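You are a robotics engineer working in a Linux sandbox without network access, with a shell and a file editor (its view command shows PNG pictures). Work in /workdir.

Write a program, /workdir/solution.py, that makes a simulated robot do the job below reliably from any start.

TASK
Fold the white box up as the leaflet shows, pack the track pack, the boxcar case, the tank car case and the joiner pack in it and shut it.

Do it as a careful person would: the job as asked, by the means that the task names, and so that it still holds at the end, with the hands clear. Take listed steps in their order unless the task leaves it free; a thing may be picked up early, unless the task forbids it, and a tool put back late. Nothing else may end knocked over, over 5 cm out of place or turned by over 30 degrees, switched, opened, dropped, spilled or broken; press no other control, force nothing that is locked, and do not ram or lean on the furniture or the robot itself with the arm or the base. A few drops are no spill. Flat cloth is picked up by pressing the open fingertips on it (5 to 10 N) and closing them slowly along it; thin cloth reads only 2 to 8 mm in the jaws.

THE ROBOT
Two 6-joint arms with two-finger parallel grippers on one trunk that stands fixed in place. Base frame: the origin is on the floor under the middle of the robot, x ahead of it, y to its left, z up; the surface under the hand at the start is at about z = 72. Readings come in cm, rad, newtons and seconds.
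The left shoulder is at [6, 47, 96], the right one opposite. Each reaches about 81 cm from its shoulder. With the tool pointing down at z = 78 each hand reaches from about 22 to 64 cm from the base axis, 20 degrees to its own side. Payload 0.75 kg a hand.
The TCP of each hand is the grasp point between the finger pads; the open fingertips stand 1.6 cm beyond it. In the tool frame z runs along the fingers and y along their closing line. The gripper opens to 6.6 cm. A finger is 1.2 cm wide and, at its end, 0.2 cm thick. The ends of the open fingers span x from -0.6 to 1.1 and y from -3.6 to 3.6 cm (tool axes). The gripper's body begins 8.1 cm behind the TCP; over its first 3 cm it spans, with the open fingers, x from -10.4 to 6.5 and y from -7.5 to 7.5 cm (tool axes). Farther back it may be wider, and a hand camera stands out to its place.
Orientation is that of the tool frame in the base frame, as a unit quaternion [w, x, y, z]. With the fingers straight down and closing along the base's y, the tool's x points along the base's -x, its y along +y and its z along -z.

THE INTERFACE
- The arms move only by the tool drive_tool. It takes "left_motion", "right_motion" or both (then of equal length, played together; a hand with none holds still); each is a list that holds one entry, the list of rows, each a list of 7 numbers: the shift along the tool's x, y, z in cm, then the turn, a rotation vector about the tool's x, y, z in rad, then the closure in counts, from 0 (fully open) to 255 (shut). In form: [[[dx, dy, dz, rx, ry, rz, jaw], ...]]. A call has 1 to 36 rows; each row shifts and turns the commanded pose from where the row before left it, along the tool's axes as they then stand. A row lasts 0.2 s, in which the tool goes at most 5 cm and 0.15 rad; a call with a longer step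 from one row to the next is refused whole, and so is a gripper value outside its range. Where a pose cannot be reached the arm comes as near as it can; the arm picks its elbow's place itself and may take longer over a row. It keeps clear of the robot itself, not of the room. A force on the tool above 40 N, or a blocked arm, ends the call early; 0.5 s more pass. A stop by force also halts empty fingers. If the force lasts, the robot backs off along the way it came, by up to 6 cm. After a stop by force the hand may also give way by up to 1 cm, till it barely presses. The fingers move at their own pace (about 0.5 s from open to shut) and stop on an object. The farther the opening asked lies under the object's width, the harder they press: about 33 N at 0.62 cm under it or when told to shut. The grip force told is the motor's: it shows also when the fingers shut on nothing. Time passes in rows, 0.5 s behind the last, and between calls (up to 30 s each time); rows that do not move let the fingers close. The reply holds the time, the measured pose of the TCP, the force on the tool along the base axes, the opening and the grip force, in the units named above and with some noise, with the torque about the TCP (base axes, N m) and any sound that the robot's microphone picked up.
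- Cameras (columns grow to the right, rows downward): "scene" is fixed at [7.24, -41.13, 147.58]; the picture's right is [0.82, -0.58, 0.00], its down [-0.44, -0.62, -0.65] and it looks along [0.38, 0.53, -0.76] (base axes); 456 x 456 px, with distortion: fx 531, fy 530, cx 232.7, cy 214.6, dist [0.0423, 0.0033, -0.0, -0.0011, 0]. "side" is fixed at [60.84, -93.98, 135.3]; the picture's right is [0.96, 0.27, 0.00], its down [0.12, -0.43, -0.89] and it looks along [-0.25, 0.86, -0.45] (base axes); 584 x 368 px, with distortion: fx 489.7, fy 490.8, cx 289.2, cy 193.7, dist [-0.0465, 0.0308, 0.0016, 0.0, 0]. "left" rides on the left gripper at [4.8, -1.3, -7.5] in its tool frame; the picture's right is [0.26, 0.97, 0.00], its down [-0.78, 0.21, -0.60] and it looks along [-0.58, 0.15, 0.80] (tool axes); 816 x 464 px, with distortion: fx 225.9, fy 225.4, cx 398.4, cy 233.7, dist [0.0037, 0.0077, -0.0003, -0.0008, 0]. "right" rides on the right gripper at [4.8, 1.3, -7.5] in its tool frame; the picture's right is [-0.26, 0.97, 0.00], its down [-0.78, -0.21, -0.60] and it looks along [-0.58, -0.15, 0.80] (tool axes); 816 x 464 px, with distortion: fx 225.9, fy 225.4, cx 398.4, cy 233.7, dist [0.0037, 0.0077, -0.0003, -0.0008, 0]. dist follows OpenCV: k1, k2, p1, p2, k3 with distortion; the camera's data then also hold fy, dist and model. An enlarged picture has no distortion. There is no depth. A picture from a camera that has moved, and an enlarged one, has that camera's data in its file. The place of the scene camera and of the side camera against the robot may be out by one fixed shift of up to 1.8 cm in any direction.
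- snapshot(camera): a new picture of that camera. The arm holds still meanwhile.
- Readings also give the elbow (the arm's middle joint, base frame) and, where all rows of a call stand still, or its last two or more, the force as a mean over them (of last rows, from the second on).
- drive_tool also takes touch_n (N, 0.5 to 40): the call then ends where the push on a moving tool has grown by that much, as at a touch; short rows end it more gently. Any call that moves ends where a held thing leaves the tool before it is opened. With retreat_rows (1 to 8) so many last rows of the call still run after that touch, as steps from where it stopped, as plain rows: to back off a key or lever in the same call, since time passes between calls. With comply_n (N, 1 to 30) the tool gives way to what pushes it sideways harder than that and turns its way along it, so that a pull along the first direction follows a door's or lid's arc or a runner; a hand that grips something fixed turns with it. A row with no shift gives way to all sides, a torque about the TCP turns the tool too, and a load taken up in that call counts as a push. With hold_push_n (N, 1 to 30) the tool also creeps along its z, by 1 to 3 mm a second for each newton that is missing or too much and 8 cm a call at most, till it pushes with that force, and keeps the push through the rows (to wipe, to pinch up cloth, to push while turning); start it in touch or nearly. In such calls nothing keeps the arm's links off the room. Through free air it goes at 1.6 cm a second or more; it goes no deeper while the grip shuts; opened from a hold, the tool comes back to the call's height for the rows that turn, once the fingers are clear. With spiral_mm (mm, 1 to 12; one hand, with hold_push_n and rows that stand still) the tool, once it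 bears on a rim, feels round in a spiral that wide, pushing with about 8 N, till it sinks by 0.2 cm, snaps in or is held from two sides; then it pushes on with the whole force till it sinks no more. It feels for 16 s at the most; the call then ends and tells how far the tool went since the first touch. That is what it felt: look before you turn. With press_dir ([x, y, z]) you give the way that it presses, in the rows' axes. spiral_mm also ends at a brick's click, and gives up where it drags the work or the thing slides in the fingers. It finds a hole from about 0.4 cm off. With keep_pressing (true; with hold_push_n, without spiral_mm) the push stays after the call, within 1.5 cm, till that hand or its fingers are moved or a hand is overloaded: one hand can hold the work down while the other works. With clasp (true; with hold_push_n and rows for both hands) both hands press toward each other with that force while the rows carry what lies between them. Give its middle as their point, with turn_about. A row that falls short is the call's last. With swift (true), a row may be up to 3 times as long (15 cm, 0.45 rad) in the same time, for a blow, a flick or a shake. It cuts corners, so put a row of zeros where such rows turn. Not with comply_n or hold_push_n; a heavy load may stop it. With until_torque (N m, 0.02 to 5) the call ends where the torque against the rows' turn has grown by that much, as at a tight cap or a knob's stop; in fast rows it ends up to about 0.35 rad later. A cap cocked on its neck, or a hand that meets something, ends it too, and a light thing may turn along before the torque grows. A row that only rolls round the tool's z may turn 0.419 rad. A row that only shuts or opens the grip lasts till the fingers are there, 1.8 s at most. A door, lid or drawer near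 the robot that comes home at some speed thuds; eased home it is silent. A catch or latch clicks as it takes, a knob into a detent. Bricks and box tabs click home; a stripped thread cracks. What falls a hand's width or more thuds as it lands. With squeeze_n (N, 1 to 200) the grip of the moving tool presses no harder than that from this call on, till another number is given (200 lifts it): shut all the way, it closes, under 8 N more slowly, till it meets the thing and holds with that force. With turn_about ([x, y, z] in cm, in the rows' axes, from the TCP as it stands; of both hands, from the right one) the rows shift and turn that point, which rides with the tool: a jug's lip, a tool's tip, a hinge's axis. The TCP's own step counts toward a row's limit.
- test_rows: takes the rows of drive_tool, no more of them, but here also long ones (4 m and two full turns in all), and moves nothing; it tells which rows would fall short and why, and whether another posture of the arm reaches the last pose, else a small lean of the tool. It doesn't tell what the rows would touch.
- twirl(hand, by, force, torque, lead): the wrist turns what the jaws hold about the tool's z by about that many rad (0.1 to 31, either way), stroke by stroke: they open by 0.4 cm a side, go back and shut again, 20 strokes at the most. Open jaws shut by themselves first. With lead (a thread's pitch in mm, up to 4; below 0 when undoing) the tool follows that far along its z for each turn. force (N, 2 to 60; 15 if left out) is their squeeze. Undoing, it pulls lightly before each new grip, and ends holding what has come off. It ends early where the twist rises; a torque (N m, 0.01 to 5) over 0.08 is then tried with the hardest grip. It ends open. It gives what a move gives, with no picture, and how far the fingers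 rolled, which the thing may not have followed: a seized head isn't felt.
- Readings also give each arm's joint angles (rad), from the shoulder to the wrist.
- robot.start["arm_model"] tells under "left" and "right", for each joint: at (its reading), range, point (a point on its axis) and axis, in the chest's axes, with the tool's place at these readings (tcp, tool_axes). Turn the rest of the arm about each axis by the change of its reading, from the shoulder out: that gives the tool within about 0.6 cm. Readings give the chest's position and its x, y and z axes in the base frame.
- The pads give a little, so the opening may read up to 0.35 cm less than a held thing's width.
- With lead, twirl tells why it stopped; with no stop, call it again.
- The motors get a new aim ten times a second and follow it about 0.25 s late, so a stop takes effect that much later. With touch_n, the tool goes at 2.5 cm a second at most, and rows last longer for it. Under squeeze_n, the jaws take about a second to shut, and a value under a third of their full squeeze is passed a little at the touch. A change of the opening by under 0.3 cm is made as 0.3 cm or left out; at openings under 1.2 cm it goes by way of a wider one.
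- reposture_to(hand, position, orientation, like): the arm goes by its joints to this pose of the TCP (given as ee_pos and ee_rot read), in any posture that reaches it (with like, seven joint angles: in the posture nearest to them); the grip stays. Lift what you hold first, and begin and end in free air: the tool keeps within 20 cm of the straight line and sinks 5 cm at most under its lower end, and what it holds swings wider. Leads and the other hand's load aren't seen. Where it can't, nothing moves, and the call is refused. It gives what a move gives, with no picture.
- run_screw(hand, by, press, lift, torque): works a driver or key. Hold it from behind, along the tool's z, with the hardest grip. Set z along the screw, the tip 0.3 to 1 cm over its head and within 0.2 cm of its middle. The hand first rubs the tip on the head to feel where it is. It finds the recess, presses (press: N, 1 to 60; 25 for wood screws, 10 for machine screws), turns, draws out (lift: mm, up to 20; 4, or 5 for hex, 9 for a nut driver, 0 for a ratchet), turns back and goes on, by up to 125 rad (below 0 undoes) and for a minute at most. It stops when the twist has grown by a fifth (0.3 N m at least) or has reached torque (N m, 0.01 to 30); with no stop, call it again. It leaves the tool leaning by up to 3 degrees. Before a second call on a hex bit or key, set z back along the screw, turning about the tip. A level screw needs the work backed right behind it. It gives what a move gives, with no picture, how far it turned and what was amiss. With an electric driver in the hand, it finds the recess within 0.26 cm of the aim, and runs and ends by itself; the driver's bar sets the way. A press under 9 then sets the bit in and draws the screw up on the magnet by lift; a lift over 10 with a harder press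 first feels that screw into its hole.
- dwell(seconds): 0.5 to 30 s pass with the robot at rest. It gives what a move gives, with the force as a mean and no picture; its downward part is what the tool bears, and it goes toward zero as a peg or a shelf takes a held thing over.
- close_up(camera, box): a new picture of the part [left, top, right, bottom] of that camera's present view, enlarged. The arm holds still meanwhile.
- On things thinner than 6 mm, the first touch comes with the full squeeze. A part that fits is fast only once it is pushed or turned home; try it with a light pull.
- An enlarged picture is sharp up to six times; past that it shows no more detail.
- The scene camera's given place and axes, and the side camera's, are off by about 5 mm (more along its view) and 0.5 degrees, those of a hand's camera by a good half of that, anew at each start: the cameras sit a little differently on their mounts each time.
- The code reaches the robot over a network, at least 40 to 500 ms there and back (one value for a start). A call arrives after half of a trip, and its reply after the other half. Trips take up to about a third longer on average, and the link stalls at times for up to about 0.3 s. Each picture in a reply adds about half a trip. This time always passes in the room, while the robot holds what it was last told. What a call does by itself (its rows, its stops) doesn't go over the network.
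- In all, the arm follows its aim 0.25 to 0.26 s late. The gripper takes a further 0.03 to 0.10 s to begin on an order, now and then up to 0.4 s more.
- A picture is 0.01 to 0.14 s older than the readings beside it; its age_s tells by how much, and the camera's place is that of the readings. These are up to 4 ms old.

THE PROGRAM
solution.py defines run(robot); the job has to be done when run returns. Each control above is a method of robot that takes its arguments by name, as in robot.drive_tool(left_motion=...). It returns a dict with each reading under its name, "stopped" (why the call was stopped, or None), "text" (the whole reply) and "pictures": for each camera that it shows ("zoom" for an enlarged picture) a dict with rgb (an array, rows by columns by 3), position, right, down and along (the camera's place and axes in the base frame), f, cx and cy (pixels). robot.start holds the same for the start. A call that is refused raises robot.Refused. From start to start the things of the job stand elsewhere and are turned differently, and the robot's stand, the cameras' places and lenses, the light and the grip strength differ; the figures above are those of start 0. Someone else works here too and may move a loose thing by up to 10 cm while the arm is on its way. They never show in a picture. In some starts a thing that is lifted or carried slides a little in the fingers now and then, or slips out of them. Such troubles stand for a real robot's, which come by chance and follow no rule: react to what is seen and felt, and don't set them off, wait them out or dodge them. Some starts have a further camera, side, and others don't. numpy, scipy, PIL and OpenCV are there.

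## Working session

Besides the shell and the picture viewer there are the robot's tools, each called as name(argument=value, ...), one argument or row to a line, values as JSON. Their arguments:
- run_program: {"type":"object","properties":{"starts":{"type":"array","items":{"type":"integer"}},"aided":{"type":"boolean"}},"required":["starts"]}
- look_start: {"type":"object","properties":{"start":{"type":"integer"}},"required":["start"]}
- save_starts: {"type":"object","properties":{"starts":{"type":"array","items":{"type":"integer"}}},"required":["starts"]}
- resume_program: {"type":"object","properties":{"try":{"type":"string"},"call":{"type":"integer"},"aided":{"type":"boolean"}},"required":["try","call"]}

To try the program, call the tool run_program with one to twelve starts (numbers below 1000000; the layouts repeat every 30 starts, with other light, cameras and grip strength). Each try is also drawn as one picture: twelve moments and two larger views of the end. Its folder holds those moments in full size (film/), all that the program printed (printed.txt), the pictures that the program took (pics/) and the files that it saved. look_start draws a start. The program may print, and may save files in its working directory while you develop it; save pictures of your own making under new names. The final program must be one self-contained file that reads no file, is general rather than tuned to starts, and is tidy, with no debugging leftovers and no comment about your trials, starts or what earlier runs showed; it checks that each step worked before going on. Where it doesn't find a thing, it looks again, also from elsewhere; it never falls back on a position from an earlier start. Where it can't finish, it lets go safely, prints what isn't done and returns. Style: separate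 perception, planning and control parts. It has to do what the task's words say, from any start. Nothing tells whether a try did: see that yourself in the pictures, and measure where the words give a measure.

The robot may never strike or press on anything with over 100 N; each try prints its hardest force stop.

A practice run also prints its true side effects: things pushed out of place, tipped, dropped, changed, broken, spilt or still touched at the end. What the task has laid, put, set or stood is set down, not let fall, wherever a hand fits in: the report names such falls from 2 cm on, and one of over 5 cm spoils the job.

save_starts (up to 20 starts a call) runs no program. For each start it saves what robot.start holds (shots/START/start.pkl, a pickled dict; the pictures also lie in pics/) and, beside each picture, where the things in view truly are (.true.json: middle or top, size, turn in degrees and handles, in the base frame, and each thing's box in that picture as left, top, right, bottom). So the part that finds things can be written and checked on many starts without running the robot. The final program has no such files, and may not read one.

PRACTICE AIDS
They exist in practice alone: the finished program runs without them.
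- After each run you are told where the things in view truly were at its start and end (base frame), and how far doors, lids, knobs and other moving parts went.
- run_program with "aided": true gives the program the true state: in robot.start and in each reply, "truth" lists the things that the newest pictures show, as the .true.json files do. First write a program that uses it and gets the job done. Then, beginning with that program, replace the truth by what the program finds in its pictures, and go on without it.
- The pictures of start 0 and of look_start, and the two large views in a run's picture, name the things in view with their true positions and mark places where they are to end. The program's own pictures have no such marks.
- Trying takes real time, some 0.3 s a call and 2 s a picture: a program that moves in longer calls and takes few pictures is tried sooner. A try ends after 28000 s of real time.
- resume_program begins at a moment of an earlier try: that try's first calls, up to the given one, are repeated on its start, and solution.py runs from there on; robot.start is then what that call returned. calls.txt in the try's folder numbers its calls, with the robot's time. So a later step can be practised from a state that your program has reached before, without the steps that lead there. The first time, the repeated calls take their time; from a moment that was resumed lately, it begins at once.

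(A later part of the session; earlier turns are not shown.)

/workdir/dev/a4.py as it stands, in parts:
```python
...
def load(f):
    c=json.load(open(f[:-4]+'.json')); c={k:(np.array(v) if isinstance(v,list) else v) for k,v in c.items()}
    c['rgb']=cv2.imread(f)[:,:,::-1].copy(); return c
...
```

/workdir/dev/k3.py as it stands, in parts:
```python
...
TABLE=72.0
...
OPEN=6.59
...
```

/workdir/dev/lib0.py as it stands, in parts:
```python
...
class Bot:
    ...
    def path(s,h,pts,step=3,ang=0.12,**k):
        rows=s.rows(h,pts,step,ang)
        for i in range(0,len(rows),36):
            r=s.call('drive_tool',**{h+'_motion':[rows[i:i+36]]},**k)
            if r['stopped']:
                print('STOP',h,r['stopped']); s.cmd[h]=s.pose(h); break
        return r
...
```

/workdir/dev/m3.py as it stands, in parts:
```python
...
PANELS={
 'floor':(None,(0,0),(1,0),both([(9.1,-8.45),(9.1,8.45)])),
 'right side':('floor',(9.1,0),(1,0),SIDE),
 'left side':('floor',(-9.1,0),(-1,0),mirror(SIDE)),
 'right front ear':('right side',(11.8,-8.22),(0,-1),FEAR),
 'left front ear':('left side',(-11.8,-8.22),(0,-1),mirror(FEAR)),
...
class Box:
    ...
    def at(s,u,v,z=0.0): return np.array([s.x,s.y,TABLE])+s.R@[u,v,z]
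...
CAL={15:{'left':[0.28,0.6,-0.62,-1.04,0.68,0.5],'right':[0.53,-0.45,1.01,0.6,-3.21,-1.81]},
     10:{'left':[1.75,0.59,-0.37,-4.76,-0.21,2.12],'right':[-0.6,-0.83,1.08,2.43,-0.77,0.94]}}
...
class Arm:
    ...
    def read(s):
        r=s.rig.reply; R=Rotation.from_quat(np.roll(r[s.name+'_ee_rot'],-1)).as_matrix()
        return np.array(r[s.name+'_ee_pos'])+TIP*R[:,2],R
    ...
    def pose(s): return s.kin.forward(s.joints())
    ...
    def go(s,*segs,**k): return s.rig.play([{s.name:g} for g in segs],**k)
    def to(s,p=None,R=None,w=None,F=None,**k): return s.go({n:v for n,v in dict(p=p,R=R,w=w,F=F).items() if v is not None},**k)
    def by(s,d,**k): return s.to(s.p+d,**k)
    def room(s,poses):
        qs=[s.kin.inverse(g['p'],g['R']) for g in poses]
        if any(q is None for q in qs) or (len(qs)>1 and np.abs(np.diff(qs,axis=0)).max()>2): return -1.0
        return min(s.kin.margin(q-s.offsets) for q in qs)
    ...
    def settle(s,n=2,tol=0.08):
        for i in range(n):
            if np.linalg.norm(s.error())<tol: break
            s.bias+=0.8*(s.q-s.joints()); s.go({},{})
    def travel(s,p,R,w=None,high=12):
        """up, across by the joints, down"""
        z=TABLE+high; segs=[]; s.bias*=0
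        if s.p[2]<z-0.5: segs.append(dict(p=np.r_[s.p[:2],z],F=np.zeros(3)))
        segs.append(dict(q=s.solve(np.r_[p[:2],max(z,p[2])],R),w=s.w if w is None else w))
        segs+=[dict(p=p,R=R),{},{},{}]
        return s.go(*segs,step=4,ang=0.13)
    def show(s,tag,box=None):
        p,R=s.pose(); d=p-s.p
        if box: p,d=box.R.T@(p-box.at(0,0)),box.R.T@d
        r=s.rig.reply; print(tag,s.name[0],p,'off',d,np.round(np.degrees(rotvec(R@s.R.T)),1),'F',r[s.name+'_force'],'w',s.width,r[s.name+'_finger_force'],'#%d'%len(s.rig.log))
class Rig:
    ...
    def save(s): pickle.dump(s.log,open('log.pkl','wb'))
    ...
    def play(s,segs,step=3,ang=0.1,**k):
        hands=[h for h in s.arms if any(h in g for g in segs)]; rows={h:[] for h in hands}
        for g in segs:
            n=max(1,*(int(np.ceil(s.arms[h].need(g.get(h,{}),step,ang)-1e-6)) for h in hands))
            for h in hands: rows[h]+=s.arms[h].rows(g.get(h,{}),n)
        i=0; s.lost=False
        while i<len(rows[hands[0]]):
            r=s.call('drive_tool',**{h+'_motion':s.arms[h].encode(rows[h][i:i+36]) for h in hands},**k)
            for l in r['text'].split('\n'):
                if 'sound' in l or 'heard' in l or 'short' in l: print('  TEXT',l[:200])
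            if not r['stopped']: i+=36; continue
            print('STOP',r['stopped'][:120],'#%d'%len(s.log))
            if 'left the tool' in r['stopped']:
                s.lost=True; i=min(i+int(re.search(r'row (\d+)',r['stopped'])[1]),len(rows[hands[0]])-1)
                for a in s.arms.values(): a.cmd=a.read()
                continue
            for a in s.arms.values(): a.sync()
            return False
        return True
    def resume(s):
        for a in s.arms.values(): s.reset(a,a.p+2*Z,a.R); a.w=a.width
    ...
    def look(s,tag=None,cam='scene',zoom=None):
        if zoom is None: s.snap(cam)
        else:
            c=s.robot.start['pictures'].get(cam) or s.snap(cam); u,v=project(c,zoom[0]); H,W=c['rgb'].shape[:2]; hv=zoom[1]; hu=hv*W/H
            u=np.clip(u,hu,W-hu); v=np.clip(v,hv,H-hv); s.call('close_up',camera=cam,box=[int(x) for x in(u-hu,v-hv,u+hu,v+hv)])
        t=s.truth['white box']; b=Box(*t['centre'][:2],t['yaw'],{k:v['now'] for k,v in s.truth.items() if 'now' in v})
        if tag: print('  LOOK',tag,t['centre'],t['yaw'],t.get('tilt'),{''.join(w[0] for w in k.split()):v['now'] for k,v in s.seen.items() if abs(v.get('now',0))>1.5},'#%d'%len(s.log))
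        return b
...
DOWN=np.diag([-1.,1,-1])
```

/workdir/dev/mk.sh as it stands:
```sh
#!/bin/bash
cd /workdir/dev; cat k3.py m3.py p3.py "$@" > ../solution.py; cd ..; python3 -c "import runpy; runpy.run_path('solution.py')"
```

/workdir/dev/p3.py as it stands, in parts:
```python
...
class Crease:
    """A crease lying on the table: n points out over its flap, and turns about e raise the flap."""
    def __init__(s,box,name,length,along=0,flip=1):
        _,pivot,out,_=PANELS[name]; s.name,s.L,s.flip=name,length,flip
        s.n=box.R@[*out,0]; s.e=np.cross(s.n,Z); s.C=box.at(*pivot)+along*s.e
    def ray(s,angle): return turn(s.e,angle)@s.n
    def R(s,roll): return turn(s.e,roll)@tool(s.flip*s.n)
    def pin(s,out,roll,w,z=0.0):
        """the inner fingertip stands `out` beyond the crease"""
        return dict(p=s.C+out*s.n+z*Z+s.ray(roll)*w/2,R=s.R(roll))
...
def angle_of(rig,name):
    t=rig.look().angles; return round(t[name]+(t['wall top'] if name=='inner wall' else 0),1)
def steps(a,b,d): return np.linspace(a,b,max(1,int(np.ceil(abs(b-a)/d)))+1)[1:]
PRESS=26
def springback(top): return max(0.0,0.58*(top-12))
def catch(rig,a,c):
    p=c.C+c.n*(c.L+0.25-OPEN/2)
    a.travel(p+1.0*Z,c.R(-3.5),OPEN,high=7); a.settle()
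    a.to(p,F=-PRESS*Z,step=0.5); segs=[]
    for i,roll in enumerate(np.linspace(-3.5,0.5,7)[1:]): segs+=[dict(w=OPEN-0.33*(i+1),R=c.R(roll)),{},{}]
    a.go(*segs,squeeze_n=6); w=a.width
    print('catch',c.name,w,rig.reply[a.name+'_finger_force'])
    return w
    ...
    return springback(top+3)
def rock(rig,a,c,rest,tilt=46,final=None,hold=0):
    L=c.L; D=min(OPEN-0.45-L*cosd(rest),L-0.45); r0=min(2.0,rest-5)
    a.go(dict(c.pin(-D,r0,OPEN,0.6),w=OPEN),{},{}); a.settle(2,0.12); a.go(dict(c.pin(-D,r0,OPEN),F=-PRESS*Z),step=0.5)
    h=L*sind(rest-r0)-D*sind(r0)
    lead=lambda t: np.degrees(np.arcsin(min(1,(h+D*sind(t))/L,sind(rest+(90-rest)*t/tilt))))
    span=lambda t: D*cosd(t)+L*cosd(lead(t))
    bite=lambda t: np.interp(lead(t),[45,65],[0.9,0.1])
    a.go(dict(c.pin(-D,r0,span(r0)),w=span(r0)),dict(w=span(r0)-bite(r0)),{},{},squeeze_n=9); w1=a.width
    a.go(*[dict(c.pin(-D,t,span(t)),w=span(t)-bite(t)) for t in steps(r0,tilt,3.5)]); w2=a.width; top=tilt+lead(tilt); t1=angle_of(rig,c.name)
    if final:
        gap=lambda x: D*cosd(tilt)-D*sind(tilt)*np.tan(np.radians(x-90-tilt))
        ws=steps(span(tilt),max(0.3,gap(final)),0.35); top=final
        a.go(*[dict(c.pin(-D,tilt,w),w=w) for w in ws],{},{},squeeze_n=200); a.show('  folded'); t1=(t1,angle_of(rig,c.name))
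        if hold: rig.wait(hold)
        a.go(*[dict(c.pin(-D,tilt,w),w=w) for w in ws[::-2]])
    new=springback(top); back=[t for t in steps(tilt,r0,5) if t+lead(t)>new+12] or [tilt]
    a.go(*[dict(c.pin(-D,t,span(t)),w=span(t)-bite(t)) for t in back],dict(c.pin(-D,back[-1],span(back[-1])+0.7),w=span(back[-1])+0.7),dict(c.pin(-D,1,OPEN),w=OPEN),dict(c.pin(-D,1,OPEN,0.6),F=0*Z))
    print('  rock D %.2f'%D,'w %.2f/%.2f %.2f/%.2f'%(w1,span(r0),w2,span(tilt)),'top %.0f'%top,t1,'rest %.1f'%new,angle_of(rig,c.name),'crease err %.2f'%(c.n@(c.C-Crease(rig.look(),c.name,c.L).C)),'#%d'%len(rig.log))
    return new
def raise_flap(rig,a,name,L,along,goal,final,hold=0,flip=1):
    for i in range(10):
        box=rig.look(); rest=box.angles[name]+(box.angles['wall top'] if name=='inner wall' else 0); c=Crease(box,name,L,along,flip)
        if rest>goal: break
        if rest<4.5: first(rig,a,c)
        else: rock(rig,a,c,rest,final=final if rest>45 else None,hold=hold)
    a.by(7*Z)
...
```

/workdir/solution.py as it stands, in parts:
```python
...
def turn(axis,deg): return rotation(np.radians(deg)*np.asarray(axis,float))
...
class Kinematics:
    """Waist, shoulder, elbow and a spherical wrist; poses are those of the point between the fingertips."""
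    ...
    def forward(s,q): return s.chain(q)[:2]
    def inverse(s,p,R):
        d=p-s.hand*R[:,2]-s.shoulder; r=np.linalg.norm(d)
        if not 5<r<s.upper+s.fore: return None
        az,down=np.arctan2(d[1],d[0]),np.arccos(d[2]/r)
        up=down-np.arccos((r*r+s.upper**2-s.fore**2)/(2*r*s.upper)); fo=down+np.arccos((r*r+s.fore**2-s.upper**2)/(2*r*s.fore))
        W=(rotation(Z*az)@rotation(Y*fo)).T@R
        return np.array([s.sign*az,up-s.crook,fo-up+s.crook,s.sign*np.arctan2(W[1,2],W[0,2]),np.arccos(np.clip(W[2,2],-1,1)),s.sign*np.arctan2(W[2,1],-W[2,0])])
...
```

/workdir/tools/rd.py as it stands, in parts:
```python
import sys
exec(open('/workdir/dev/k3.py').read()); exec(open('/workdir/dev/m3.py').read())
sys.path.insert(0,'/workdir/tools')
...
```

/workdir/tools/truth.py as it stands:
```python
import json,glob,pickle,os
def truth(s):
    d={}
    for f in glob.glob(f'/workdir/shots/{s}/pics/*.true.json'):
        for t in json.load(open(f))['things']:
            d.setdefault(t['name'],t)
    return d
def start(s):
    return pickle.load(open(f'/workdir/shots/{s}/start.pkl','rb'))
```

View /workdir/start0/pics/000_side.png

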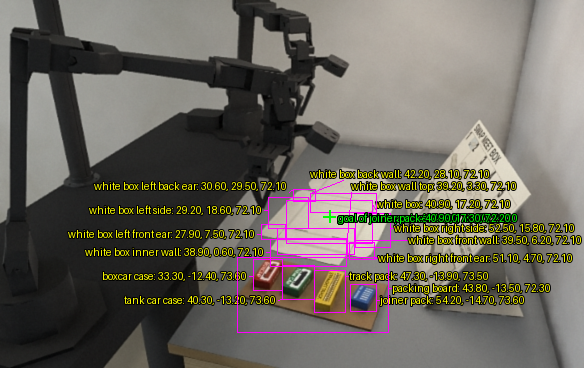

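View /workdir/runs/041_start15/film/11_351s.png

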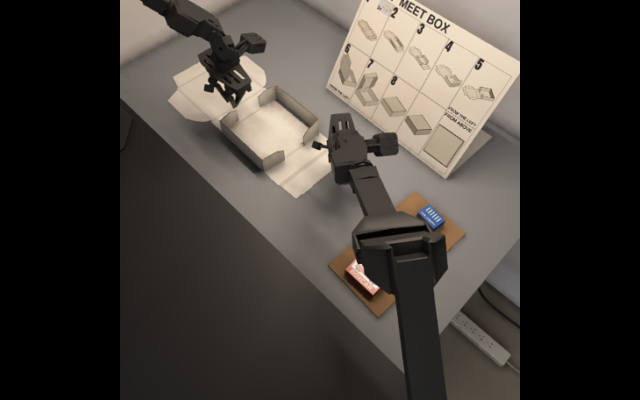

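```bash
cd /workdir; cat runs/041_start15/printed.txt | tail -22; cat dev/a12.py; python3 -c "
import sys; sys.path.insert(0,'tools')
from truth import truth
for k,v in truth(15).items(): print(k,v)
"
```

```text
  LOOK start [40.1, 25.3, 72.1] 1.0 0 {'rs': 90.3, 'rbe': -25.5, 'rfe': -25.5, 'ls': 90.1, 'lbe': -22.9} #13
pin r [ -5.99 -17.56   0.35] off [ 0.01 -0.06  0.15] [-0.3 -0.  -0.1] F [-6.7, -14.6, 24.5] w 0.0 23.8 #16
  ear l [ 7.53 -4.33  3.31] off [ 0.04 -0.09  0.01] [ 0.4  0.3 -0.4] F [-9.0, 5.8, 1.7] w 0.08 32.0 #24
  LOOK after [40.4, 25.7, 72.2] 0.0 0 {'rfe': 82.4, 'lfe': -22.9, 'rs': 89.9, 'ls': 90.1, 'rbe': -25.5, 'lbe': -22.8} #27
right front ear flip -1 w 0.08 top 156.9 rest 82.4
  ear l [7.8  4.14 3.58] off [ 0.31 -0.09  0.28] [-0.3 -0.4  0.1] F [-9.5, 4.5, 2.7] w 0.08 31.8 #34
  LOOK after [40.7, 25.7, 72.2] -1.0 0 {'rbe': 83.2, 'lfe': -22.8, 'rs': 90.8, 'rfe': 82.4, 'lbe': -22.8} #37
right back ear flip -1 w 0.08 top 159.6 rest 83.2
pin r [  5.81 -17.8    0.33] off [-0.19 -0.3   0.13] [-0.3  0.4 -0. ] F [-9.0, -10.6, 23.4] w 0.0 23.5 #43
  ear l [-7.48 -4.43  3.53] off [ 0.01 -0.2   0.23] [-0.3 -0.5 -0.1] F [4.8, -5.0, -5.6] w 0.08 32.2 #50
  LOOK after [40.8, 25.8, 72.2] -1.0 0 {'lfe': 82.7, 'rfe': 82.3, 'ls': 90.0, 'rs': 90.8, 'lbe': -22.8, 'rbe': 83.2} #53
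left front ear flip 1 w 0.08 top 158.2 rest 82.7
  ear l [-6.94  4.5   3.58] off [0.55 0.26 0.28] [ 0.  -0.3  0.1] F [6.6, -1.4, -5.6] w 0.08 32.0 #60
  LOOK after [41.1, 25.9, 72.1] -2.0 0 {'lbe': 81.7, 'rfe': 82.3, 'ls': 89.7, 'rbe': 83.1, 'lfe': 82.6, 'rs': 90.8} #63
left back ear flip 1 w 0.08 top 156.4 rest 81.7
  LOOK end [41.1, 25.9, 72.1] -2.0 0 {'lbe': 81.6, 'rfe': 82.3, 'ls': 89.7, 'rbe': 83.1, 'lfe': 82.6, 'rs': 90.8} #65
import sys,runpy; globals().update(runpy.run_path('/workdir/solution.py'))
sys.path.insert(0,'/workdir/tools'); from truth import start
st=start(15); K=Kinematics(st['arm_model']['left'],np.array([0,0,96.])); print(K.range)
for name,L in(('left side',5.25),('right side',5.25)):
  for yaw in(-15,0,15,30):
    print(name,'yaw',yaw)
    for y in(12,18,24,30):
        out=[]
        for x in(32,35,38,41,44):
            best=-9
            for flip in(1,-1):
                c=Crease(Box(x,y,yaw),name,L,0,flip)
                m=min(K.margin(K.inverse(**c.pin(-D,t,w))) for D,t,w in((0.5,-3,6),(1,46,5.8),(3,46,1),(3,25,5)))
                best=max(best,m)
            out.append('%5.2f'%best)
        print('  y',y,*out)
white box {'name': 'white box', 'centre': [36.1, 13.2, 72.1], 'size': [18.2, 16.9, 0.2], 'yaw': 12.0, 'tilt': 0, 'foot_top_z': [72.0, 72.2], 'box': [280, 220, 360, 242]}
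track pack {'name': 'track pack', 'centre': [42.5, -18.4, 73.5], 'size': [11.5, 3.2, 1.8], 'yaw': -91.0, 'tilt': 0, 'foot_top_z': [72.6, 74.4], 'box': [341, 255, 360, 285]}
white box inside {'name': 'white box inside', 'top': [36.1, 13.4, 72.2], 'size': [15.6, 13.6], 'yaw': 12.0}
boxcar case {'name': 'boxcar case', 'centre': [28.5, -17.6, 73.6], 'size': [7.8, 3.8, 2.1], 'yaw': -90.0, 'tilt': 0, 'foot_top_z': [72.6, 74.7], 'box': [268, 254, 290, 278]}
tank car case {'name': 'tank car case', 'centre': [35.5, -18.0, 73.6], 'size': [7.8, 3.8, 2.1], 'yaw': -97.0, 'tilt': 0, 'foot_top_z': [72.6, 74.7], 'box': [302, 255, 327, 280]}
joiner pack {'name': 'joiner pack', 'centre': [49.4, -18.8, 73.6], 'size': [5.2, 3.6, 2.0], 'yaw': -99.0, 'tilt': 0, 'foot_top_z': [72.6, 74.6], 'box': [376, 261, 396, 281]}
packing board {'name': 'packing board', 'centre': [39.0, -18.2, 72.3], 'size': [15.0, 28.0, 0.6], 'yaw': -93.0, 'tilt': 0, 'foot_top_z': [72.0, 72.6], 'box': [256, 258, 408, 294]}
white box front wall {'name': 'white box front wall', 'centre': [38.4, 2.4, 72.1], 'moves': 'turns', 'axis': [-0.98, -0.2, 0.0], 'pivot': [37.8, 5.0, 72.1], 'now': -0.0, 'shut_open': [90.0, 0.0], 'box': [287, 238, 368, 249]}
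white box left side {'name': 'white box left side', 'centre': [24.6, 10.9, 72.1], 'moves': 'turns', 'axis': [-0.2, 0.98, 0.0], 'pivot': [27.2, 11.4, 72.1], 'now': -0.0, 'shut_open': [90.0, 0.0], 'box': [260, 223, 288, 242]}
white box wall top {'name': 'white box wall top', 'centre': [38.9, -0.4, 72.1], 'moves': 'turns', 'axis': [-0.98, -0.2, 0.0], 'pivot': [38.9, -0.1, 72.1], 'now': -0.0, 'shut_open': [90.0, 0.0], 'box': [297, 245, 367, 248]}
white box left front ear {'name': 'white box left front ear', 'centre': [26.9, 0.0, 72.1], 'handles': [[28.4, -2.1, 72.1]], 'moves': 'turns', 'axis': [-0.98, -0.2, 0.0], 'pivot': [26.3, 2.8, 72.1], 'now': -0.0, 'shut_open': [90.0, 0.0], 'box': [267, 242, 291, 250]}
white box back wall {'name': 'white box back wall', 'centre': [33.8, 24.1, 72.1], 'moves': 'turns', 'axis': [0.98, 0.2, 0.0], 'pivot': [34.4, 21.5, 72.1], 'now': -0.0, 'shut_open': [90.0, 0.0], 'box': [277, 216, 343, 223]}
white box right side {'name': 'white box right side', 'centre': [47.6, 15.6, 72.1], 'moves': 'turns', 'axis': [0.2, -0.98, 0.0], 'pivot': [45.0, 15.1, 72.1], 'now': -0.0, 'shut_open': [90.0, 0.0], 'box': [344, 220, 380, 238]}
white box inner wall {'name': 'white box inner wall', 'centre': [39.5, -3.1, 72.1], 'handles': [[39.9, -4.9, 72.1]], 'moves': 'turns', 'axis': [-0.98, -0.2, 0.0], 'pivot': [39.0, -0.6, 72.1], 'now': 0.0, 'shut_open': [90.0, 0.0], 'box': [293, 246, 373, 257]}
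white box left back ear {'name': 'white box left back ear', 'centre': [22.4, 21.6, 72.1], 'handles': [[23.0, 23.9, 72.1]], 'moves': 'turns', 'axis': [0.98, 0.2, 0.0], 'pivot': [22.9, 18.9, 72.1], 'now': 0.0, 'shut_open': [90.0, 0.0], 'box': [260, 218, 278, 224]}
white box right front ear {'name': 'white box right front ear', 'centre': [49.8, 4.7, 72.1], 'handles': [[49.8, 2.4, 72.1]], 'moves': 'turns', 'axis': [-0.98, -0.2, 0.0], 'pivot': [49.3, 7.6, 72.1], 'now': -0.0, 'shut_open': [90.0, 0.0], 'box': [362, 237, 385, 246]}
```

```bash
cd /workdir; python3 - <<'E'
s=open('dev/p3.py').read()
s=s.replace("s.C=box.at(*pivot)+along*s.e","s.C=box.at(*pivot)+along*s.e-(0.28*s.n if name=='inner wall' else 0)")
open('dev/p3.py','w').write(s)
E
cat > dev/e27.py <<'E'
def run(robot):
    rig=Rig(robot,CAL[15]); a,b=rig.left,rig.right
    try:
        rig.resume(); box=rig.look('start')
        for f in(1,-1):
            c=Crease(box,'inner wall',5.43,0,f); print(f,[round(a.room([c.pin(-D,t,w)]),2) for D,t,w in((0.5,-3,6),(1,46,5.8),(3,46,1))],c.R(0)[:,0])
        raise_flap(rig,a,'inner wall',5.43,0,86,162,10,flip=FLIP); box=rig.look('inner up')
        c=Crease(box,'front wall',5.62,0,FLIP); rock(rig,a,c,5,tilt=40); a.by(7*Z)
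        rig.look('end')
    except Trouble as e: print(e)
    finally: rig.save()
FLIP=-1
E
dev/mk.sh e27.py; python3 tools/mock.py 15 "{'right side':{'now':90},'white box':{'centre':[41.1,25.9,72.1],'yaw':-2},'inner wall':{'now':25},'wall top':{'now':25}}" | head -8
```

```text
  LOOK start [41.1, 25.9, 72.1] -2 0 {'wt': 25, 'rs': 90, 'iw': 25} #3
1 [np.float64(0.35), np.float64(0.5), np.float64(0.48)] [ 1.   -0.03  0.  ]
-1 [np.float64(0.35), np.float64(0.5), np.float64(0.48)] [-1.    0.03  0.  ]
  folded l [37.79 16.45 68.87] off [-2.9   2.06 -3.46] [ 4.7  3.1 -2.2] F [-0.4, -0.2, -0.2] w 0.91 0.0 #12
  rock D 2.65 w 5.50/6.28 1.74/1.84 top 162 (50, 50) rest 87.0 50 crease err 0.00 #18
  folded l [37.94 16.37 68.19] off [-2.76  1.98 -4.14] [ 4.8  3.4 -2.2] F [-0.4, -0.2, -0.2] w 0.91 0.0 #27
  rock D 2.65 w 5.50/6.28 1.74/1.84 top 162 (50, 50) rest 87.0 50 crease err 0.00 #33
  folded l [37.94 16.37 68.19] off [-2.76  1.98 -4.14] [ 4.8  3.4 -2.2] F [-0.4, -0.2, -0.2] w 0.91 0.0 #40
```

resume_program(
  try="041_start15",
  call=211,
  aided=true,
)

```text
start 15: the program crashed; ended at 360 s after 6 calls; force stops 0; side effects: none; picture: runs/042_start15/film.png
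truly, at the start (base frame, cm): white box middle [36.1, 13.2, 72.1], turned 12.0 degrees; track pack middle [42.5, -18.4, 73.5], turned -91.0 degrees; white box inside top [36.1, 13.4, 72.2], turned 12.0 degrees; boxcar case middle [28.5, -17.6, 73.6], turned -90.0 degrees; tank car case middle [35.5, -18.0, 73.6], turned -97.0 degrees; joiner pack middle [49.4, -18.8, 73.6], turned -99.0 degrees; packing board middle [39.0, -18.2, 72.3], turned -93.0 degrees; white box front wall middle [38.4, 2.4, 72.1], turned to -0.0 degrees (shut 90.0, open 0.0); white box left side middle [24.6, 10.9, 72.1], turned to -0.0 degrees (shut 90.0, open 0.0); white box wall top middle [38.9, -0.4, 72.1], turned to -0.0 degrees (shut 90.0, open 0.0); white box left front ear middle [26.9, 0.0, 72.1], turned to -0.0 degrees (shut 90.0, open 0.0); white box back wall middle [33.8, 24.1, 72.1], turned to -0.0 degrees (shut 90.0, open 0.0); white box right side middle [47.6, 15.6, 72.1], turned to -0.0 degrees (shut 90.0, open 0.0); white box inner wall middle [39.5, -3.1, 72.1], turned to 0.0 degrees (shut 90.0, open 0.0); white box left back ear middle [22.4, 21.6, 72.1], turned to 0.0 degrees (shut 90.0, open 0.0); white box right front ear middle [49.8, 4.7, 72.1], turned to -0.0 degrees (shut 90.0, open 0.0)
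truly, at the end (base frame, cm): white box middle [41.1, 25.9, 72.1], turned -2.0 degrees; track pack middle [42.5, -18.4, 73.5], turned -91.0 degrees; white box inside top [41.1, 26.0, 72.2], turned -2.0 degrees; boxcar case middle [28.5, -17.6, 73.6], turned -90.0 degrees; tank car case middle [35.5, -18.0, 73.6], turned -97.0 degrees; joiner pack middle [49.4, -18.8, 73.6], turned -99.0 degrees; white box right front ear middle [47.1, 17.1, 74.6], turned to 82.3 degrees (shut 90.0, open 0.0); white box wall top middle [40.8, 12.0, 72.1], turned to -0.2 degrees (shut 90.0, open 0.0); white box front wall middle [40.8, 14.8, 72.1], turned to 0.0 degrees (shut 90.0, open 0.0); white box inner wall middle [40.7, 9.2, 72.1], turned to 0.2 degrees (shut 90.0, open 0.0); white box left front ear middle [34.7, 17.5, 74.7], turned to 82.6 degrees (shut 90.0, open 0.0); white box right side middle [50.2, 25.7, 74.7], turned to 90.8 degrees (shut 90.0, open 0.0); white box left side middle [32.0, 26.2, 74.7], turned to 89.7 degrees (shut 90.0, open 0.0); swap meet box leaflet middle [71.4, 6.0, 85.3], turned -92.0 degrees; white box right back ear middle [47.7, 34.3, 74.6], turned to 83.1 degrees (shut 90.0, open 0.0); packing board middle [39.0, -18.2, 72.3], turned -93.0 degrees
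truly, parts that move: white box front wall turns from 90 (shut) to 0 (open) degrees: -0 at the start, -2.5 to 0.1 on the way, 0 at the end; white box left side turns from 90 (shut) to 0 (open) degrees: -0 at the start, -0 to 90.1 on the way, 89.7 at the end; white box wall top turns from 90 (shut) to 0 (open) degrees: -0 at the start, -0.3 to 1.1 on the way, -0.2 at the end; white box left front ear turns from 90 (shut) to 0 (open) degrees: -0 at the start, -23.5 to 158.2 on the way, 82.6 at the end; white box back wall turns from 90 (shut) to 0 (open) degrees: -0 at the start, -0.5 to 0.2 on the way, -0 at the end; white box right side turns from 90 (shut) to 0 (open) degrees: -0 at the start, -0 to 90.8 on the way, 90.8 at the end; white box inner wall turns from 90 (shut) to 0 (open) degrees: 0 at the start, 0 to 1.1 on the way, 0.2 at the end; white box left back ear turns from 90 (shut) to 0 (open) degrees: 0 at the start, -23.4 to 156.4 on the way, 81.6 at the end
  LOOK start [41.1, 25.9, 72.1] -2.0 0 {'lbe': 81.6, 'rfe': 82.3, 'ls': 89.7, 'rbe': 83.1, 'lfe': 82.6, 'rs': 90.8} #3
1 [np.float64(0.35), np.float64(0.5), np.float64(0.48)] [ 1.   -0.03  0.  ]
-1 [np.float64(0.35), np.float64(0.5), np.float64(0.48)] [-1.    0.03  0.  ]
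  TEXT left hand out of reach, approached as far as the arm can: row 30 (row 30: the arm would meet the other arm; short by 2.4 cm and 0.017 rad)
Traceback (most recent call last):
  File "solution.py", line 311, in run
    raise_flap(rig,a,'inner wall',5.43,0,86,162,10,flip=FLIP); box=rig.look('inner up')
    ~~~~~~~~~~^^^^^^^^^^^^^^^^^^^^^^^^^^^^^^^^^^^^^^^^^^^^^^^
  File "solution.py", line 278, in raise_flap
    if rest<4.5: first(rig,a,c)
                 ~~~~~^^^^^^^^^
  File "solution.py", line 245, in first
    w=catch(rig,a,c); out=c.L+0.25-OPEN/2-w/2; a.w=min(a.w,w-0.8)
  File "solution.py", line 238, in catch
    a.travel(p+1.0*Z,c.R(-3.5),OPEN,high=7); a.settle()
                                             ~~~~~~~~^^
  File "solution.py", line 146, in settle
    s.bias+=0.8*(s.q-s.joints()); s.go({},{})
                                  ~~~~^^^^^^^
  File "solution.py", line 135, in go
    def go(s,*segs,**k): return s.rig.play([{s.name:g} for g in segs],**k)
                                ~~~~~~~~~~^^^^^^^^^^^^^^^^^^^^^^^^^^^^^^^^
  File "solution.py", line 180, in play
    r=s.call('drive_tool',**{h+'_motion':s.arms[h].encode(rows[h][i:i+36]) for h in hands},**k)
  File "solution.py", line 165, in call
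    r=getattr(s.robot,name)(**k)
Refused: row 1 steps farther than a row can; nothing moved
```

```bash
cd /workdir; python3 - <<'E'
s=open('dev/m3.py').read()
s=s.replace("            if not r['stopped']: i+=36; continue\n","            if 'out of reach' in r['text'] and not r['stopped']: r['stopped']='short'\n            if not r['stopped']: i+=36; continue\n")
s=s.replace("    def show(s,tag,box=None):","    def park(s): s.travel(np.array([34,28 if s.name=='left' else -24,TABLE+20.]),DOWN,high=16)\n    def show(s,tag,box=None):")
open('dev/m3.py','w').write(s)
s=open('dev/e27.py').read()
s=s.replace("rig.resume(); box","rig.resume(); b.park(); box")
open('dev/e27.py','w').write(s)
E
dev/mk.sh e27.py; python3 tools/mock.py 15 "{'right side':{'now':90},'white box':{'centre':[41.1,25.9,72.1],'yaw':-2},'inner wall':{'now':25},'wall top':{'now':25}}" | tail -3
```

```text
  rock D 0.54 w 5.24/6.14 5.07/5.97 top 49 0.0 rest 21.2 0.0 crease err 0.00 #150
  LOOK end [41.1, 25.9, 72.1] -2 0 {'wt': 25, 'rs': 90, 'iw': 25} #152
mock time 243.39999999999995
```

resume_program(
  try="041_start15",
  call=211,
  aided=true,
)

```text
start 15: the program ran to its end; ended at 540 s after 139 calls; force stops 0; side effects: none; picture: runs/043_start15/film.png
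truly, at the start (base frame, cm): white box middle [36.1, 13.2, 72.1], turned 12.0 degrees; track pack middle [42.5, -18.4, 73.5], turned -91.0 degrees; white box inside top [36.1, 13.4, 72.2], turned 12.0 degrees; boxcar case middle [28.5, -17.6, 73.6], turned -90.0 degrees; tank car case middle [35.5, -18.0, 73.6], turned -97.0 degrees; joiner pack middle [49.4, -18.8, 73.6], turned -99.0 degrees; packing board middle [39.0, -18.2, 72.3], turned -93.0 degrees; white box front wall middle [38.4, 2.4, 72.1], turned to -0.0 degrees (shut 90.0, open 0.0); white box left side middle [24.6, 10.9, 72.1], turned to -0.0 degrees (shut 90.0, open 0.0); white box wall top middle [38.9, -0.4, 72.1], turned to -0.0 degrees (shut 90.0, open 0.0); white box left front ear middle [26.9, 0.0, 72.1], turned to -0.0 degrees (shut 90.0, open 0.0); white box back wall middle [33.8, 24.1, 72.1], turned to -0.0 degrees (shut 90.0, open 0.0); white box right side middle [47.6, 15.6, 72.1], turned to -0.0 degrees (shut 90.0, open 0.0); white box inner wall middle [39.5, -3.1, 72.1], turned to 0.0 degrees (shut 90.0, open 0.0); white box left back ear middle [22.4, 21.6, 72.1], turned to 0.0 degrees (shut 90.0, open 0.0); white box right front ear middle [49.8, 4.7, 72.1], turned to -0.0 degrees (shut 90.0, open 0.0)
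truly, at the end (base frame, cm): white box middle [41.3, 29.6, 72.1], turned -3.0 degrees; track pack middle [42.5, -18.4, 73.5], turned -91.0 degrees; white box inside top [41.3, 29.8, 72.2], turned -3.0 degrees; boxcar case middle [28.5, -17.6, 73.6], turned -90.0 degrees; tank car case middle [35.5, -18.0, 73.6], turned -97.0 degrees; joiner pack middle [49.4, -18.8, 73.6], turned -99.0 degrees; white box front wall middle [40.6, 18.6, 72.1], turned to 0.1 degrees (shut 90.0, open 0.0); white box right front ear middle [46.9, 20.6, 74.6], turned to 81.6 degrees (shut 90.0, open 0.0); white box left front ear middle [34.5, 21.4, 74.7], turned to 81.9 degrees (shut 90.0, open 0.0); white box wall top middle [40.4, 15.8, 72.1], turned to -0.4 degrees (shut 90.0, open 0.0); white box inner wall middle [40.3, 13.0, 72.1], turned to 0.7 degrees (shut 90.0, open 0.0); white box right side middle [50.3, 29.1, 74.7], turned to 90.7 degrees (shut 90.0, open 0.0); white box left side middle [32.2, 30.2, 74.7], turned to 89.6 degrees (shut 90.0, open 0.0); white box right back ear middle [48.1, 37.8, 74.6], turned to 82.3 degrees (shut 90.0, open 0.0); white box left back ear middle [35.4, 38.7, 74.7], turned to 80.7 degrees (shut 90.0, open 0.0); packing board middle [39.0, -18.2, 72.3], turned -93.0 degrees
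truly, parts that move: white box front wall turns from 90 (shut) to 0 (open) degrees: -0 at the start, -0.2 to 0.1 on the way, 0.1 at the end; white box left side turns from 90 (shut) to 0 (open) degrees: -0 at the start, -0 to 89.7 on the way, 89.6 at the end; white box wall top turns from 90 (shut) to 0 (open) degrees: -0 at the start, -0.5 to 12.5 on the way, -0.4 at the end; white box left front ear turns from 90 (shut) to 0 (open) degrees: -0 at the start, -0 to 82.6 on the way, 81.9 at the end; white box back wall turns from 90 (shut) to 0 (open) degrees: -0 at the start, -0 to -0 on the way, -0 at the end; white box right side turns from 90 (shut) to 0 (open) degrees: -0 at the start, -0 to 90.8 on the way, 90.7 at the end; white box inner wall turns from 90 (shut) to 0 (open) degrees: 0 at the start, -0.4 to 13.1 on the way, 0.7 at the end; white box left back ear turns from 90 (shut) to 0 (open) degrees: 0 at the start, 0 to 81.6 on the way, 80.7 at the end
  LOOK start [41.1, 25.9, 72.1] -2.0 0 {'lbe': 81.6, 'ls': 89.7, 'rbe': 83.1, 'rs': 90.8, 'lfe': 82.6, 'rfe': 82.3} #5
1 [np.float64(0.35), np.float64(0.5), np.float64(0.48)] [ 1.   -0.03  0.  ]
-1 [np.float64(0.35), np.float64(0.5), np.float64(0.48)] [-1.    0.03  0.  ]
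catch inner wall 4.74 0.1
  first w 4.74 [(3.83, 0.1)] top 0.4 rest 0.4
catch inner wall 5.8 5.7
  first w 5.8 [(5.8, 5.4), (5.78, 5.9), (5.76, 4.8), (5.74, 8.9), (5.71, 7.4)] top 23.7 rest 1.5
catch inner wall 5.9 7.9
  first w 5.9 [(5.89, 7.0), (5.87, 6.1), (5.86, 6.4), (5.82, 9.4), (5.74, 6.7)] top 25.6 rest 1.3
catch inner wall 5.26 6.0
  first w 5.26 [(5.26, 5.9), (5.26, 5.6), (5.24, 5.4), (4.48, 0.0)] top 1.4 rest 0.9
catch inner wall 5.7 6.6
  first w 5.7 [(5.69, 6.1), (5.68, 5.6), (5.66, 5.5), (5.63, 8.7), (5.58, 6.9)] top 23.5 rest 1.7
catch inner wall 4.91 4.2
  first w 4.91 [(4.06, 0.2)] top 0.2 rest 0.4
catch inner wall 5.84 6.4
  first w 5.84 [(5.83, 6.4), (5.82, 5.8), (5.78, 8.9), (5.77, 8.7), (5.75, 7.9)] top 23.9 rest 1.6
catch inner wall 5.06 5.9
  first w 5.06 [(4.15, 0.1)] top 0.7 rest 1.1
catch inner wall 5.28 4.9
  first w 5.28 [(5.27, 4.7), (5.27, 4.3), (4.66, 0.1)] top 1.9 rest 1.6
catch inner wall 5.7 6.9
  first w 5.7 [(5.69, 6.2), (5.68, 6.3), (5.68, 5.5), (5.64, 8.8), (5.6, 7.3)] top 24.5 rest 1.2
  LOOK inner up [41.3, 29.6, 72.1] -3.0 0 {'rfe': 81.6, 'lfe': 81.9, 'rs': 90.7, 'ls': 89.6, 'rbe': 82.3, 'lbe': 80.8} #127
  rock D 0.54 w 6.20/6.14 5.17/5.97 top 49 0.1 rest 21.2 0.1 crease err 0.00 #137
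  LOOK end [41.3, 29.6, 72.1] -3.0 0 {'rfe': 81.6, 'lfe': 81.9, 'rs': 90.7, 'ls': 89.6, 'rbe': 82.3, 'lbe': 80.7} #139
```

```bash
cd /workdir; cat tools/rd.py; python3 - <<'E'
import pickle,numpy as np,runpy
g=runpy.run_path('solution.py'); globals().update(g)
L=pickle.load(open('runs/043_start15/log.pkl','rb'))
import sys; sys.path.insert(0,'tools'); from truth import start
K=Kinematics(start(15)['arm_model']['left'],np.array([0,0,96.])); off=np.radians(CAL[15]['left'])
box=None
for i,l in enumerate(L):
    T=l['reply'].get('truth')
    if T and l['name']=='snapshot':
        t={x['name']:x for x in T}; 
        if 'white box inner wall' in t: piv=np.array(t['white box inner wall']['pivot']); yaw=t['white box']['yaw']
    if l['args'].get('squeeze_n')==6 and len(l['args']['left_motion'][0])==18:
        for j in(i-1,i):
            r=L[j]['reply']; R=Rotation.from_quat(np.roll(r['left_ee_rot'],-1)).as_matrix(); q=K.inverse(np.array(r['left_ee_pos'])+1.6*R[:,2],R); p,R=K.forward(q+off)
            B=turn(Z,yaw); d=B.T@(p-piv); z=B.T@R[:,2]; w=r['left_grip_width']
            print(j+1,'out %.2f in %.2f z %.2f'%(-d[1]+w/2,-d[1]-w/2,p[2]-72),'roll %.1f side %.1f'%(np.degrees(np.arcsin(-z[1])),np.degrees(np.arcsin(z[0]))),'w',w,r['left_force'],'Tu %.2f'%(B.T@r['left_torque'])[0],'piv',piv[1])
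E
```

```text
import sys
exec(open('/workdir/dev/k3.py').read()); exec(open('/workdir/dev/m3.py').read())
sys.path.insert(0,'/workdir/tools')
from truth import start
def dump(run,idx,h='left',lay=15):
    L=pickle.load(open(f'/workdir/runs/{run}/log.pkl','rb')); K=Kinematics(start(15)['arm_model'][h],np.array([0,0,96.])); dq=np.radians(CAL[lay][h]); box=None
    for i,l in enumerate(L,1):
        r=l['reply']
        for t in r.get('truth') or []:
            if t['name']=='white box': box=Box(*t['centre'][:2],t['yaw'])
        if i not in idx or 't' not in r: continue
        R=Rotation.from_quat(np.roll(r[h+'_ee_rot'],-1)).as_matrix(); q=K.inverse(np.array(r[h+'_ee_pos'])+TIP*R[:,2],R); p,R=K.forward(q+dq)
        z=box.R.T@R[:,2]
        print(i,box.R.T@(p-box.at(0,0)),'lean u %.1f v %.1f'%tuple(np.degrees(-z[:2])),'F',box.R.T@r[h+'_force'],'T',box.R.T@r[h+'_torque'],'w',r[h+'_grip_width'],r[h+'_finger_force'])
if __name__=='__main__': dump(sys.argv[1],eval(sys.argv[2]),*sys.argv[3:4])Traceback (most recent call last):
  File "<stdin>", line 15, in <module>
NameError: name 'yaw' is not defined
```

```bash
cd /workdir; cat > tools/catches.py <<'E'
import pickle,sys
exec(open('/workdir/dev/k3.py').read()); exec(open('/workdir/dev/m3.py').read())
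sys.path.insert(0,'/workdir/tools'); from truth import start
L=pickle.load(open(f'/workdir/runs/{sys.argv[1]}/log.pkl','rb')); name=sys.argv[2]
K=Kinematics(start(15)['arm_model']['left'],np.array([0,0,96.])); off=np.radians(CAL[15]['left'])
for i,l in enumerate(L):
    for t in l['reply'].get('truth') or []:
        if t['name']=='white box' and l['name']=='snapshot': box=Box(*t['centre'][:2],t['yaw'])
    if l['args'].get('squeeze_n')==6 and len(l['args']['left_motion'][0])==18:
        _,pv,out,_=PANELS[name]; n=box.R@[*out,0]; e=np.cross(n,Z); piv=box.at(*pv); s=''
        for j in(i-1,i):
            r=L[j]['reply']; R=Rotation.from_quat(np.roll(r['left_ee_rot'],-1)).as_matrix(); q=K.inverse(np.array(r['left_ee_pos'])+1.6*R[:,2],R); p,R=K.forward(q+off)
            d=p-piv; z=R[:,2]; w=r['left_grip_width']
            s+=' | out %.2f in %.2f z %.2f roll %4.1f side %4.1f w %.2f Fn %5.1f Fz %4.1f Te %5.2f'%(d@n+w/2,d@n-w/2,d[2],np.degrees(np.arcsin(z@n)),np.degrees(np.arcsin(z@e)),w,n@r['left_force'],r['left_force'][2],e@r['left_torque'])
        print(i+1,s)
E
python3 tools/catches.py 043_start15 'inner wall'; python3 tools/catches.py 040_start15 'right side' | head -3;  python3 tools/catches.py 040_start15 'left side' | tail -3
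```

```text
9  | out 4.94 in -1.50 z 0.20 roll -4.1 side  0.5 w 6.44 Fn -10.8 Fz 34.1 Te  0.67 | out 4.52 in -0.22 z 0.02 roll  0.4 side -0.0 w 4.74 Fn   7.3 Fz 18.0 Te -0.56
17  | out 5.18 in -1.30 z 0.02 roll -3.8 side  0.3 w 6.48 Fn  -5.6 Fz 31.0 Te  0.61 | out 5.07 in -0.73 z -0.00 roll  0.3 side -0.1 w 5.80 Fn   8.3 Fz 18.1 Te -0.67
31  | out 5.30 in -1.16 z 0.03 roll -3.6 side  0.5 w 6.46 Fn  -4.6 Fz 29.0 Te  0.55 | out 5.25 in -0.65 z 0.01 roll  0.4 side  0.2 w 5.90 Fn   7.5 Fz 16.0 Te -0.63
45  | out 5.11 in -1.35 z 0.18 roll -3.8 side  0.4 w 6.46 Fn -12.2 Fz 30.8 Te  0.84 | out 5.02 in -0.24 z 0.05 roll  0.9 side -0.2 w 5.26 Fn   8.9 Fz 14.9 Te -0.55
58  | out 5.21 in -1.21 z 0.05 roll -4.0 side  1.0 w 6.42 Fn  -9.8 Fz 27.6 Te  0.68 | out 5.15 in -0.55 z 0.00 roll  0.0 side  0.8 w 5.70 Fn   6.1 Fz 16.4 Te -0.72
72  | out 5.05 in -1.38 z 0.20 roll -3.9 side  0.6 w 6.43 Fn  -8.5 Fz 34.2 Te  0.82 | out 4.86 in -0.05 z -0.01 roll  0.1 side  0.2 w 4.91 Fn   5.9 Fz 17.6 Te -0.37
82  | out 5.22 in -1.27 z 0.05 roll -3.8 side  0.7 w 6.49 Fn  -2.8 Fz 27.8 Te  0.58 | out 5.13 in -0.71 z 0.03 roll  0.5 side  0.3 w 5.84 Fn   8.4 Fz 14.7 Te -0.57
96  | out 5.11 in -1.38 z 0.16 roll -3.8 side  0.4 w 6.49 Fn -10.0 Fz 30.4 Te  0.78 | out 5.00 in -0.06 z 0.04 roll  0.8 side  0.0 w 5.06 Fn   8.2 Fz 16.1 Te -0.55
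105  | out 5.15 in -1.29 z 0.15 roll -3.5 side  0.3 w 6.44 Fn  -6.5 Fz 30.5 Te  0.74 | out 5.06 in -0.22 z 0.05 roll  1.0 side -0.5 w 5.28 Fn   8.4 Fz 15.8 Te -0.52
117  | out 5.19 in -1.22 z 0.02 roll -3.9 side  0.6 w 6.41 Fn  -9.7 Fz 31.3 Te  0.65 | out 5.14 in -0.56 z 0.01 roll  0.2 side  0.6 w 5.70 Fn   5.2 Fz 17.7 Te -0.77
6  | out 5.16 in -1.32 z -0.03 roll -4.1 side -0.6 w 6.48 Fn -10.2 Fz 29.9 Te  0.73 | out 5.13 in -0.51 z -0.05 roll  0.0 side -0.1 w 5.64 Fn   7.0 Fz 18.0 Te -0.67
20  | out 5.17 in -1.26 z -0.05 roll -3.9 side -0.5 w 6.43 Fn  -3.8 Fz 29.4 Te  0.57 | out 5.09 in -0.80 z -0.04 roll -0.1 side -0.4 w 5.89 Fn   6.1 Fz 16.6 Te -0.67
84  | out -17.59 in -23.97 z 0.03 roll  2.8 side -1.1 w 6.38 Fn  -5.6 Fz 34.8 Te -1.24 | out -17.66 in -23.54 z 0.07 roll -1.0 side -1.3 w 5.88 Fn -12.2 Fz 32.6 Te  1.01
6  | out -16.88 in -23.36 z -0.03 roll  4.1 side  0.6 w 6.48 Fn  10.2 Fz 29.9 Te -0.73 | out -17.69 in -23.33 z -0.05 roll -0.0 side  0.1 w 5.64 Fn  -7.0 Fz 18.0 Te  0.67
20  | out -16.94 in -23.37 z -0.05 roll  3.9 side  0.5 w 6.43 Fn   3.8 Fz 29.4 Te -0.57 | out -17.40 in -23.29 z -0.04 roll  0.1 side  0.4 w 5.89 Fn  -6.1 Fz 16.6 Te  0.67
84  | out 5.77 in -0.61 z 0.03 roll -2.8 side  1.1 w 6.38 Fn   5.6 Fz 34.8 Te  1.24 | out 5.34 in -0.54 z 0.07 roll  1.0 side  1.3 w 5.88 Fn  12.2 Fz 32.6 Te -1.01
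```

```bash
cd /workdir; python3 - <<'E'
s=open('dev/p3.py').read()
a=s.index("def catch("); b=s.index("def rock(")
s=s[:a]+'''GAP=0.55
def catch(rig,a,c):
    p=c.C+c.n*(c.edge+GAP-OPEN/2)
    a.travel(p+1.0*Z,c.R(-3.5),OPEN,high=7); a.settle()
    a.to(p,F=-PRESS*Z,step=0.5); segs=[dict(R=c.R(-2.3)),{}]
    for i,roll in enumerate((-1.7,-1.2,-0.6,0,0.5)): segs+=[dict(w=OPEN-0.33*(i+1),R=c.R(roll)),{},{}]
    a.go(*segs,squeeze_n=6); w=a.width
    print('catch',c.name,w,rig.reply[a.name+'_finger_force'])
    return w
def first(rig,a,c,top=20):
    w=catch(rig,a,c); out=c.n@(a.pose()[0]-c.C)-w/2; a.w=min(a.w,w-0.8)
    t0=0.5; ws=[]
    for t in np.linspace(0,top,6)[1:] if w>c.edge+0.1 else []:
        a.go(*[c.pin(out,x,w) for x in steps(t0,t,2)],squeeze_n=min(9.5,5+5*t/top)); t0=t; ws.append((a.width,rig.reply[a.name+'_finger_force']))
        if a.width<w-0.6: break
    top=t0; w2=ws; t=angle_of(rig,c.name)
    a.go(*[c.pin(out,t,w) for t in steps(top,min(top,7),5)],dict(c.pin(out,min(top,6),w+0.5),w=w+0.5),dict(c.pin(out,1,OPEN),w=OPEN),dict(c.pin(out,1,OPEN,0.5),F=0*Z))
    rest=angle_of(rig,c.name); print('  first w',w,w2,'top',t,'rest',rest)
    return springback(top+3)
'''+s[b:]
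s=s.replace("s.name,s.L,s.flip=name,length,flip","s.name,s.L,s.flip,s.edge=name,length,flip,length")
s=s.replace("if rest<4.5: first(rig,a,c)","if rest<4.5: first(rig,a,c,36 if name=='inner wall' else 20)")
open('dev/p3.py','w').write(s)
E
dev/mk.sh e27.py; python3 tools/mock.py 15 "{'right side':{'now':90},'white box':{'centre':[41.1,25.9,72.1],'yaw':-2}}" | tail -3
```

```text
  rock D 0.54 w 5.24/6.14 5.07/5.97 top 49 0.0 rest 21.2 0.0 crease err 0.00 #105
  LOOK end [41.1, 25.9, 72.1] -2 0 {'rs': 90} #107
mock time 128.50000000000009
```

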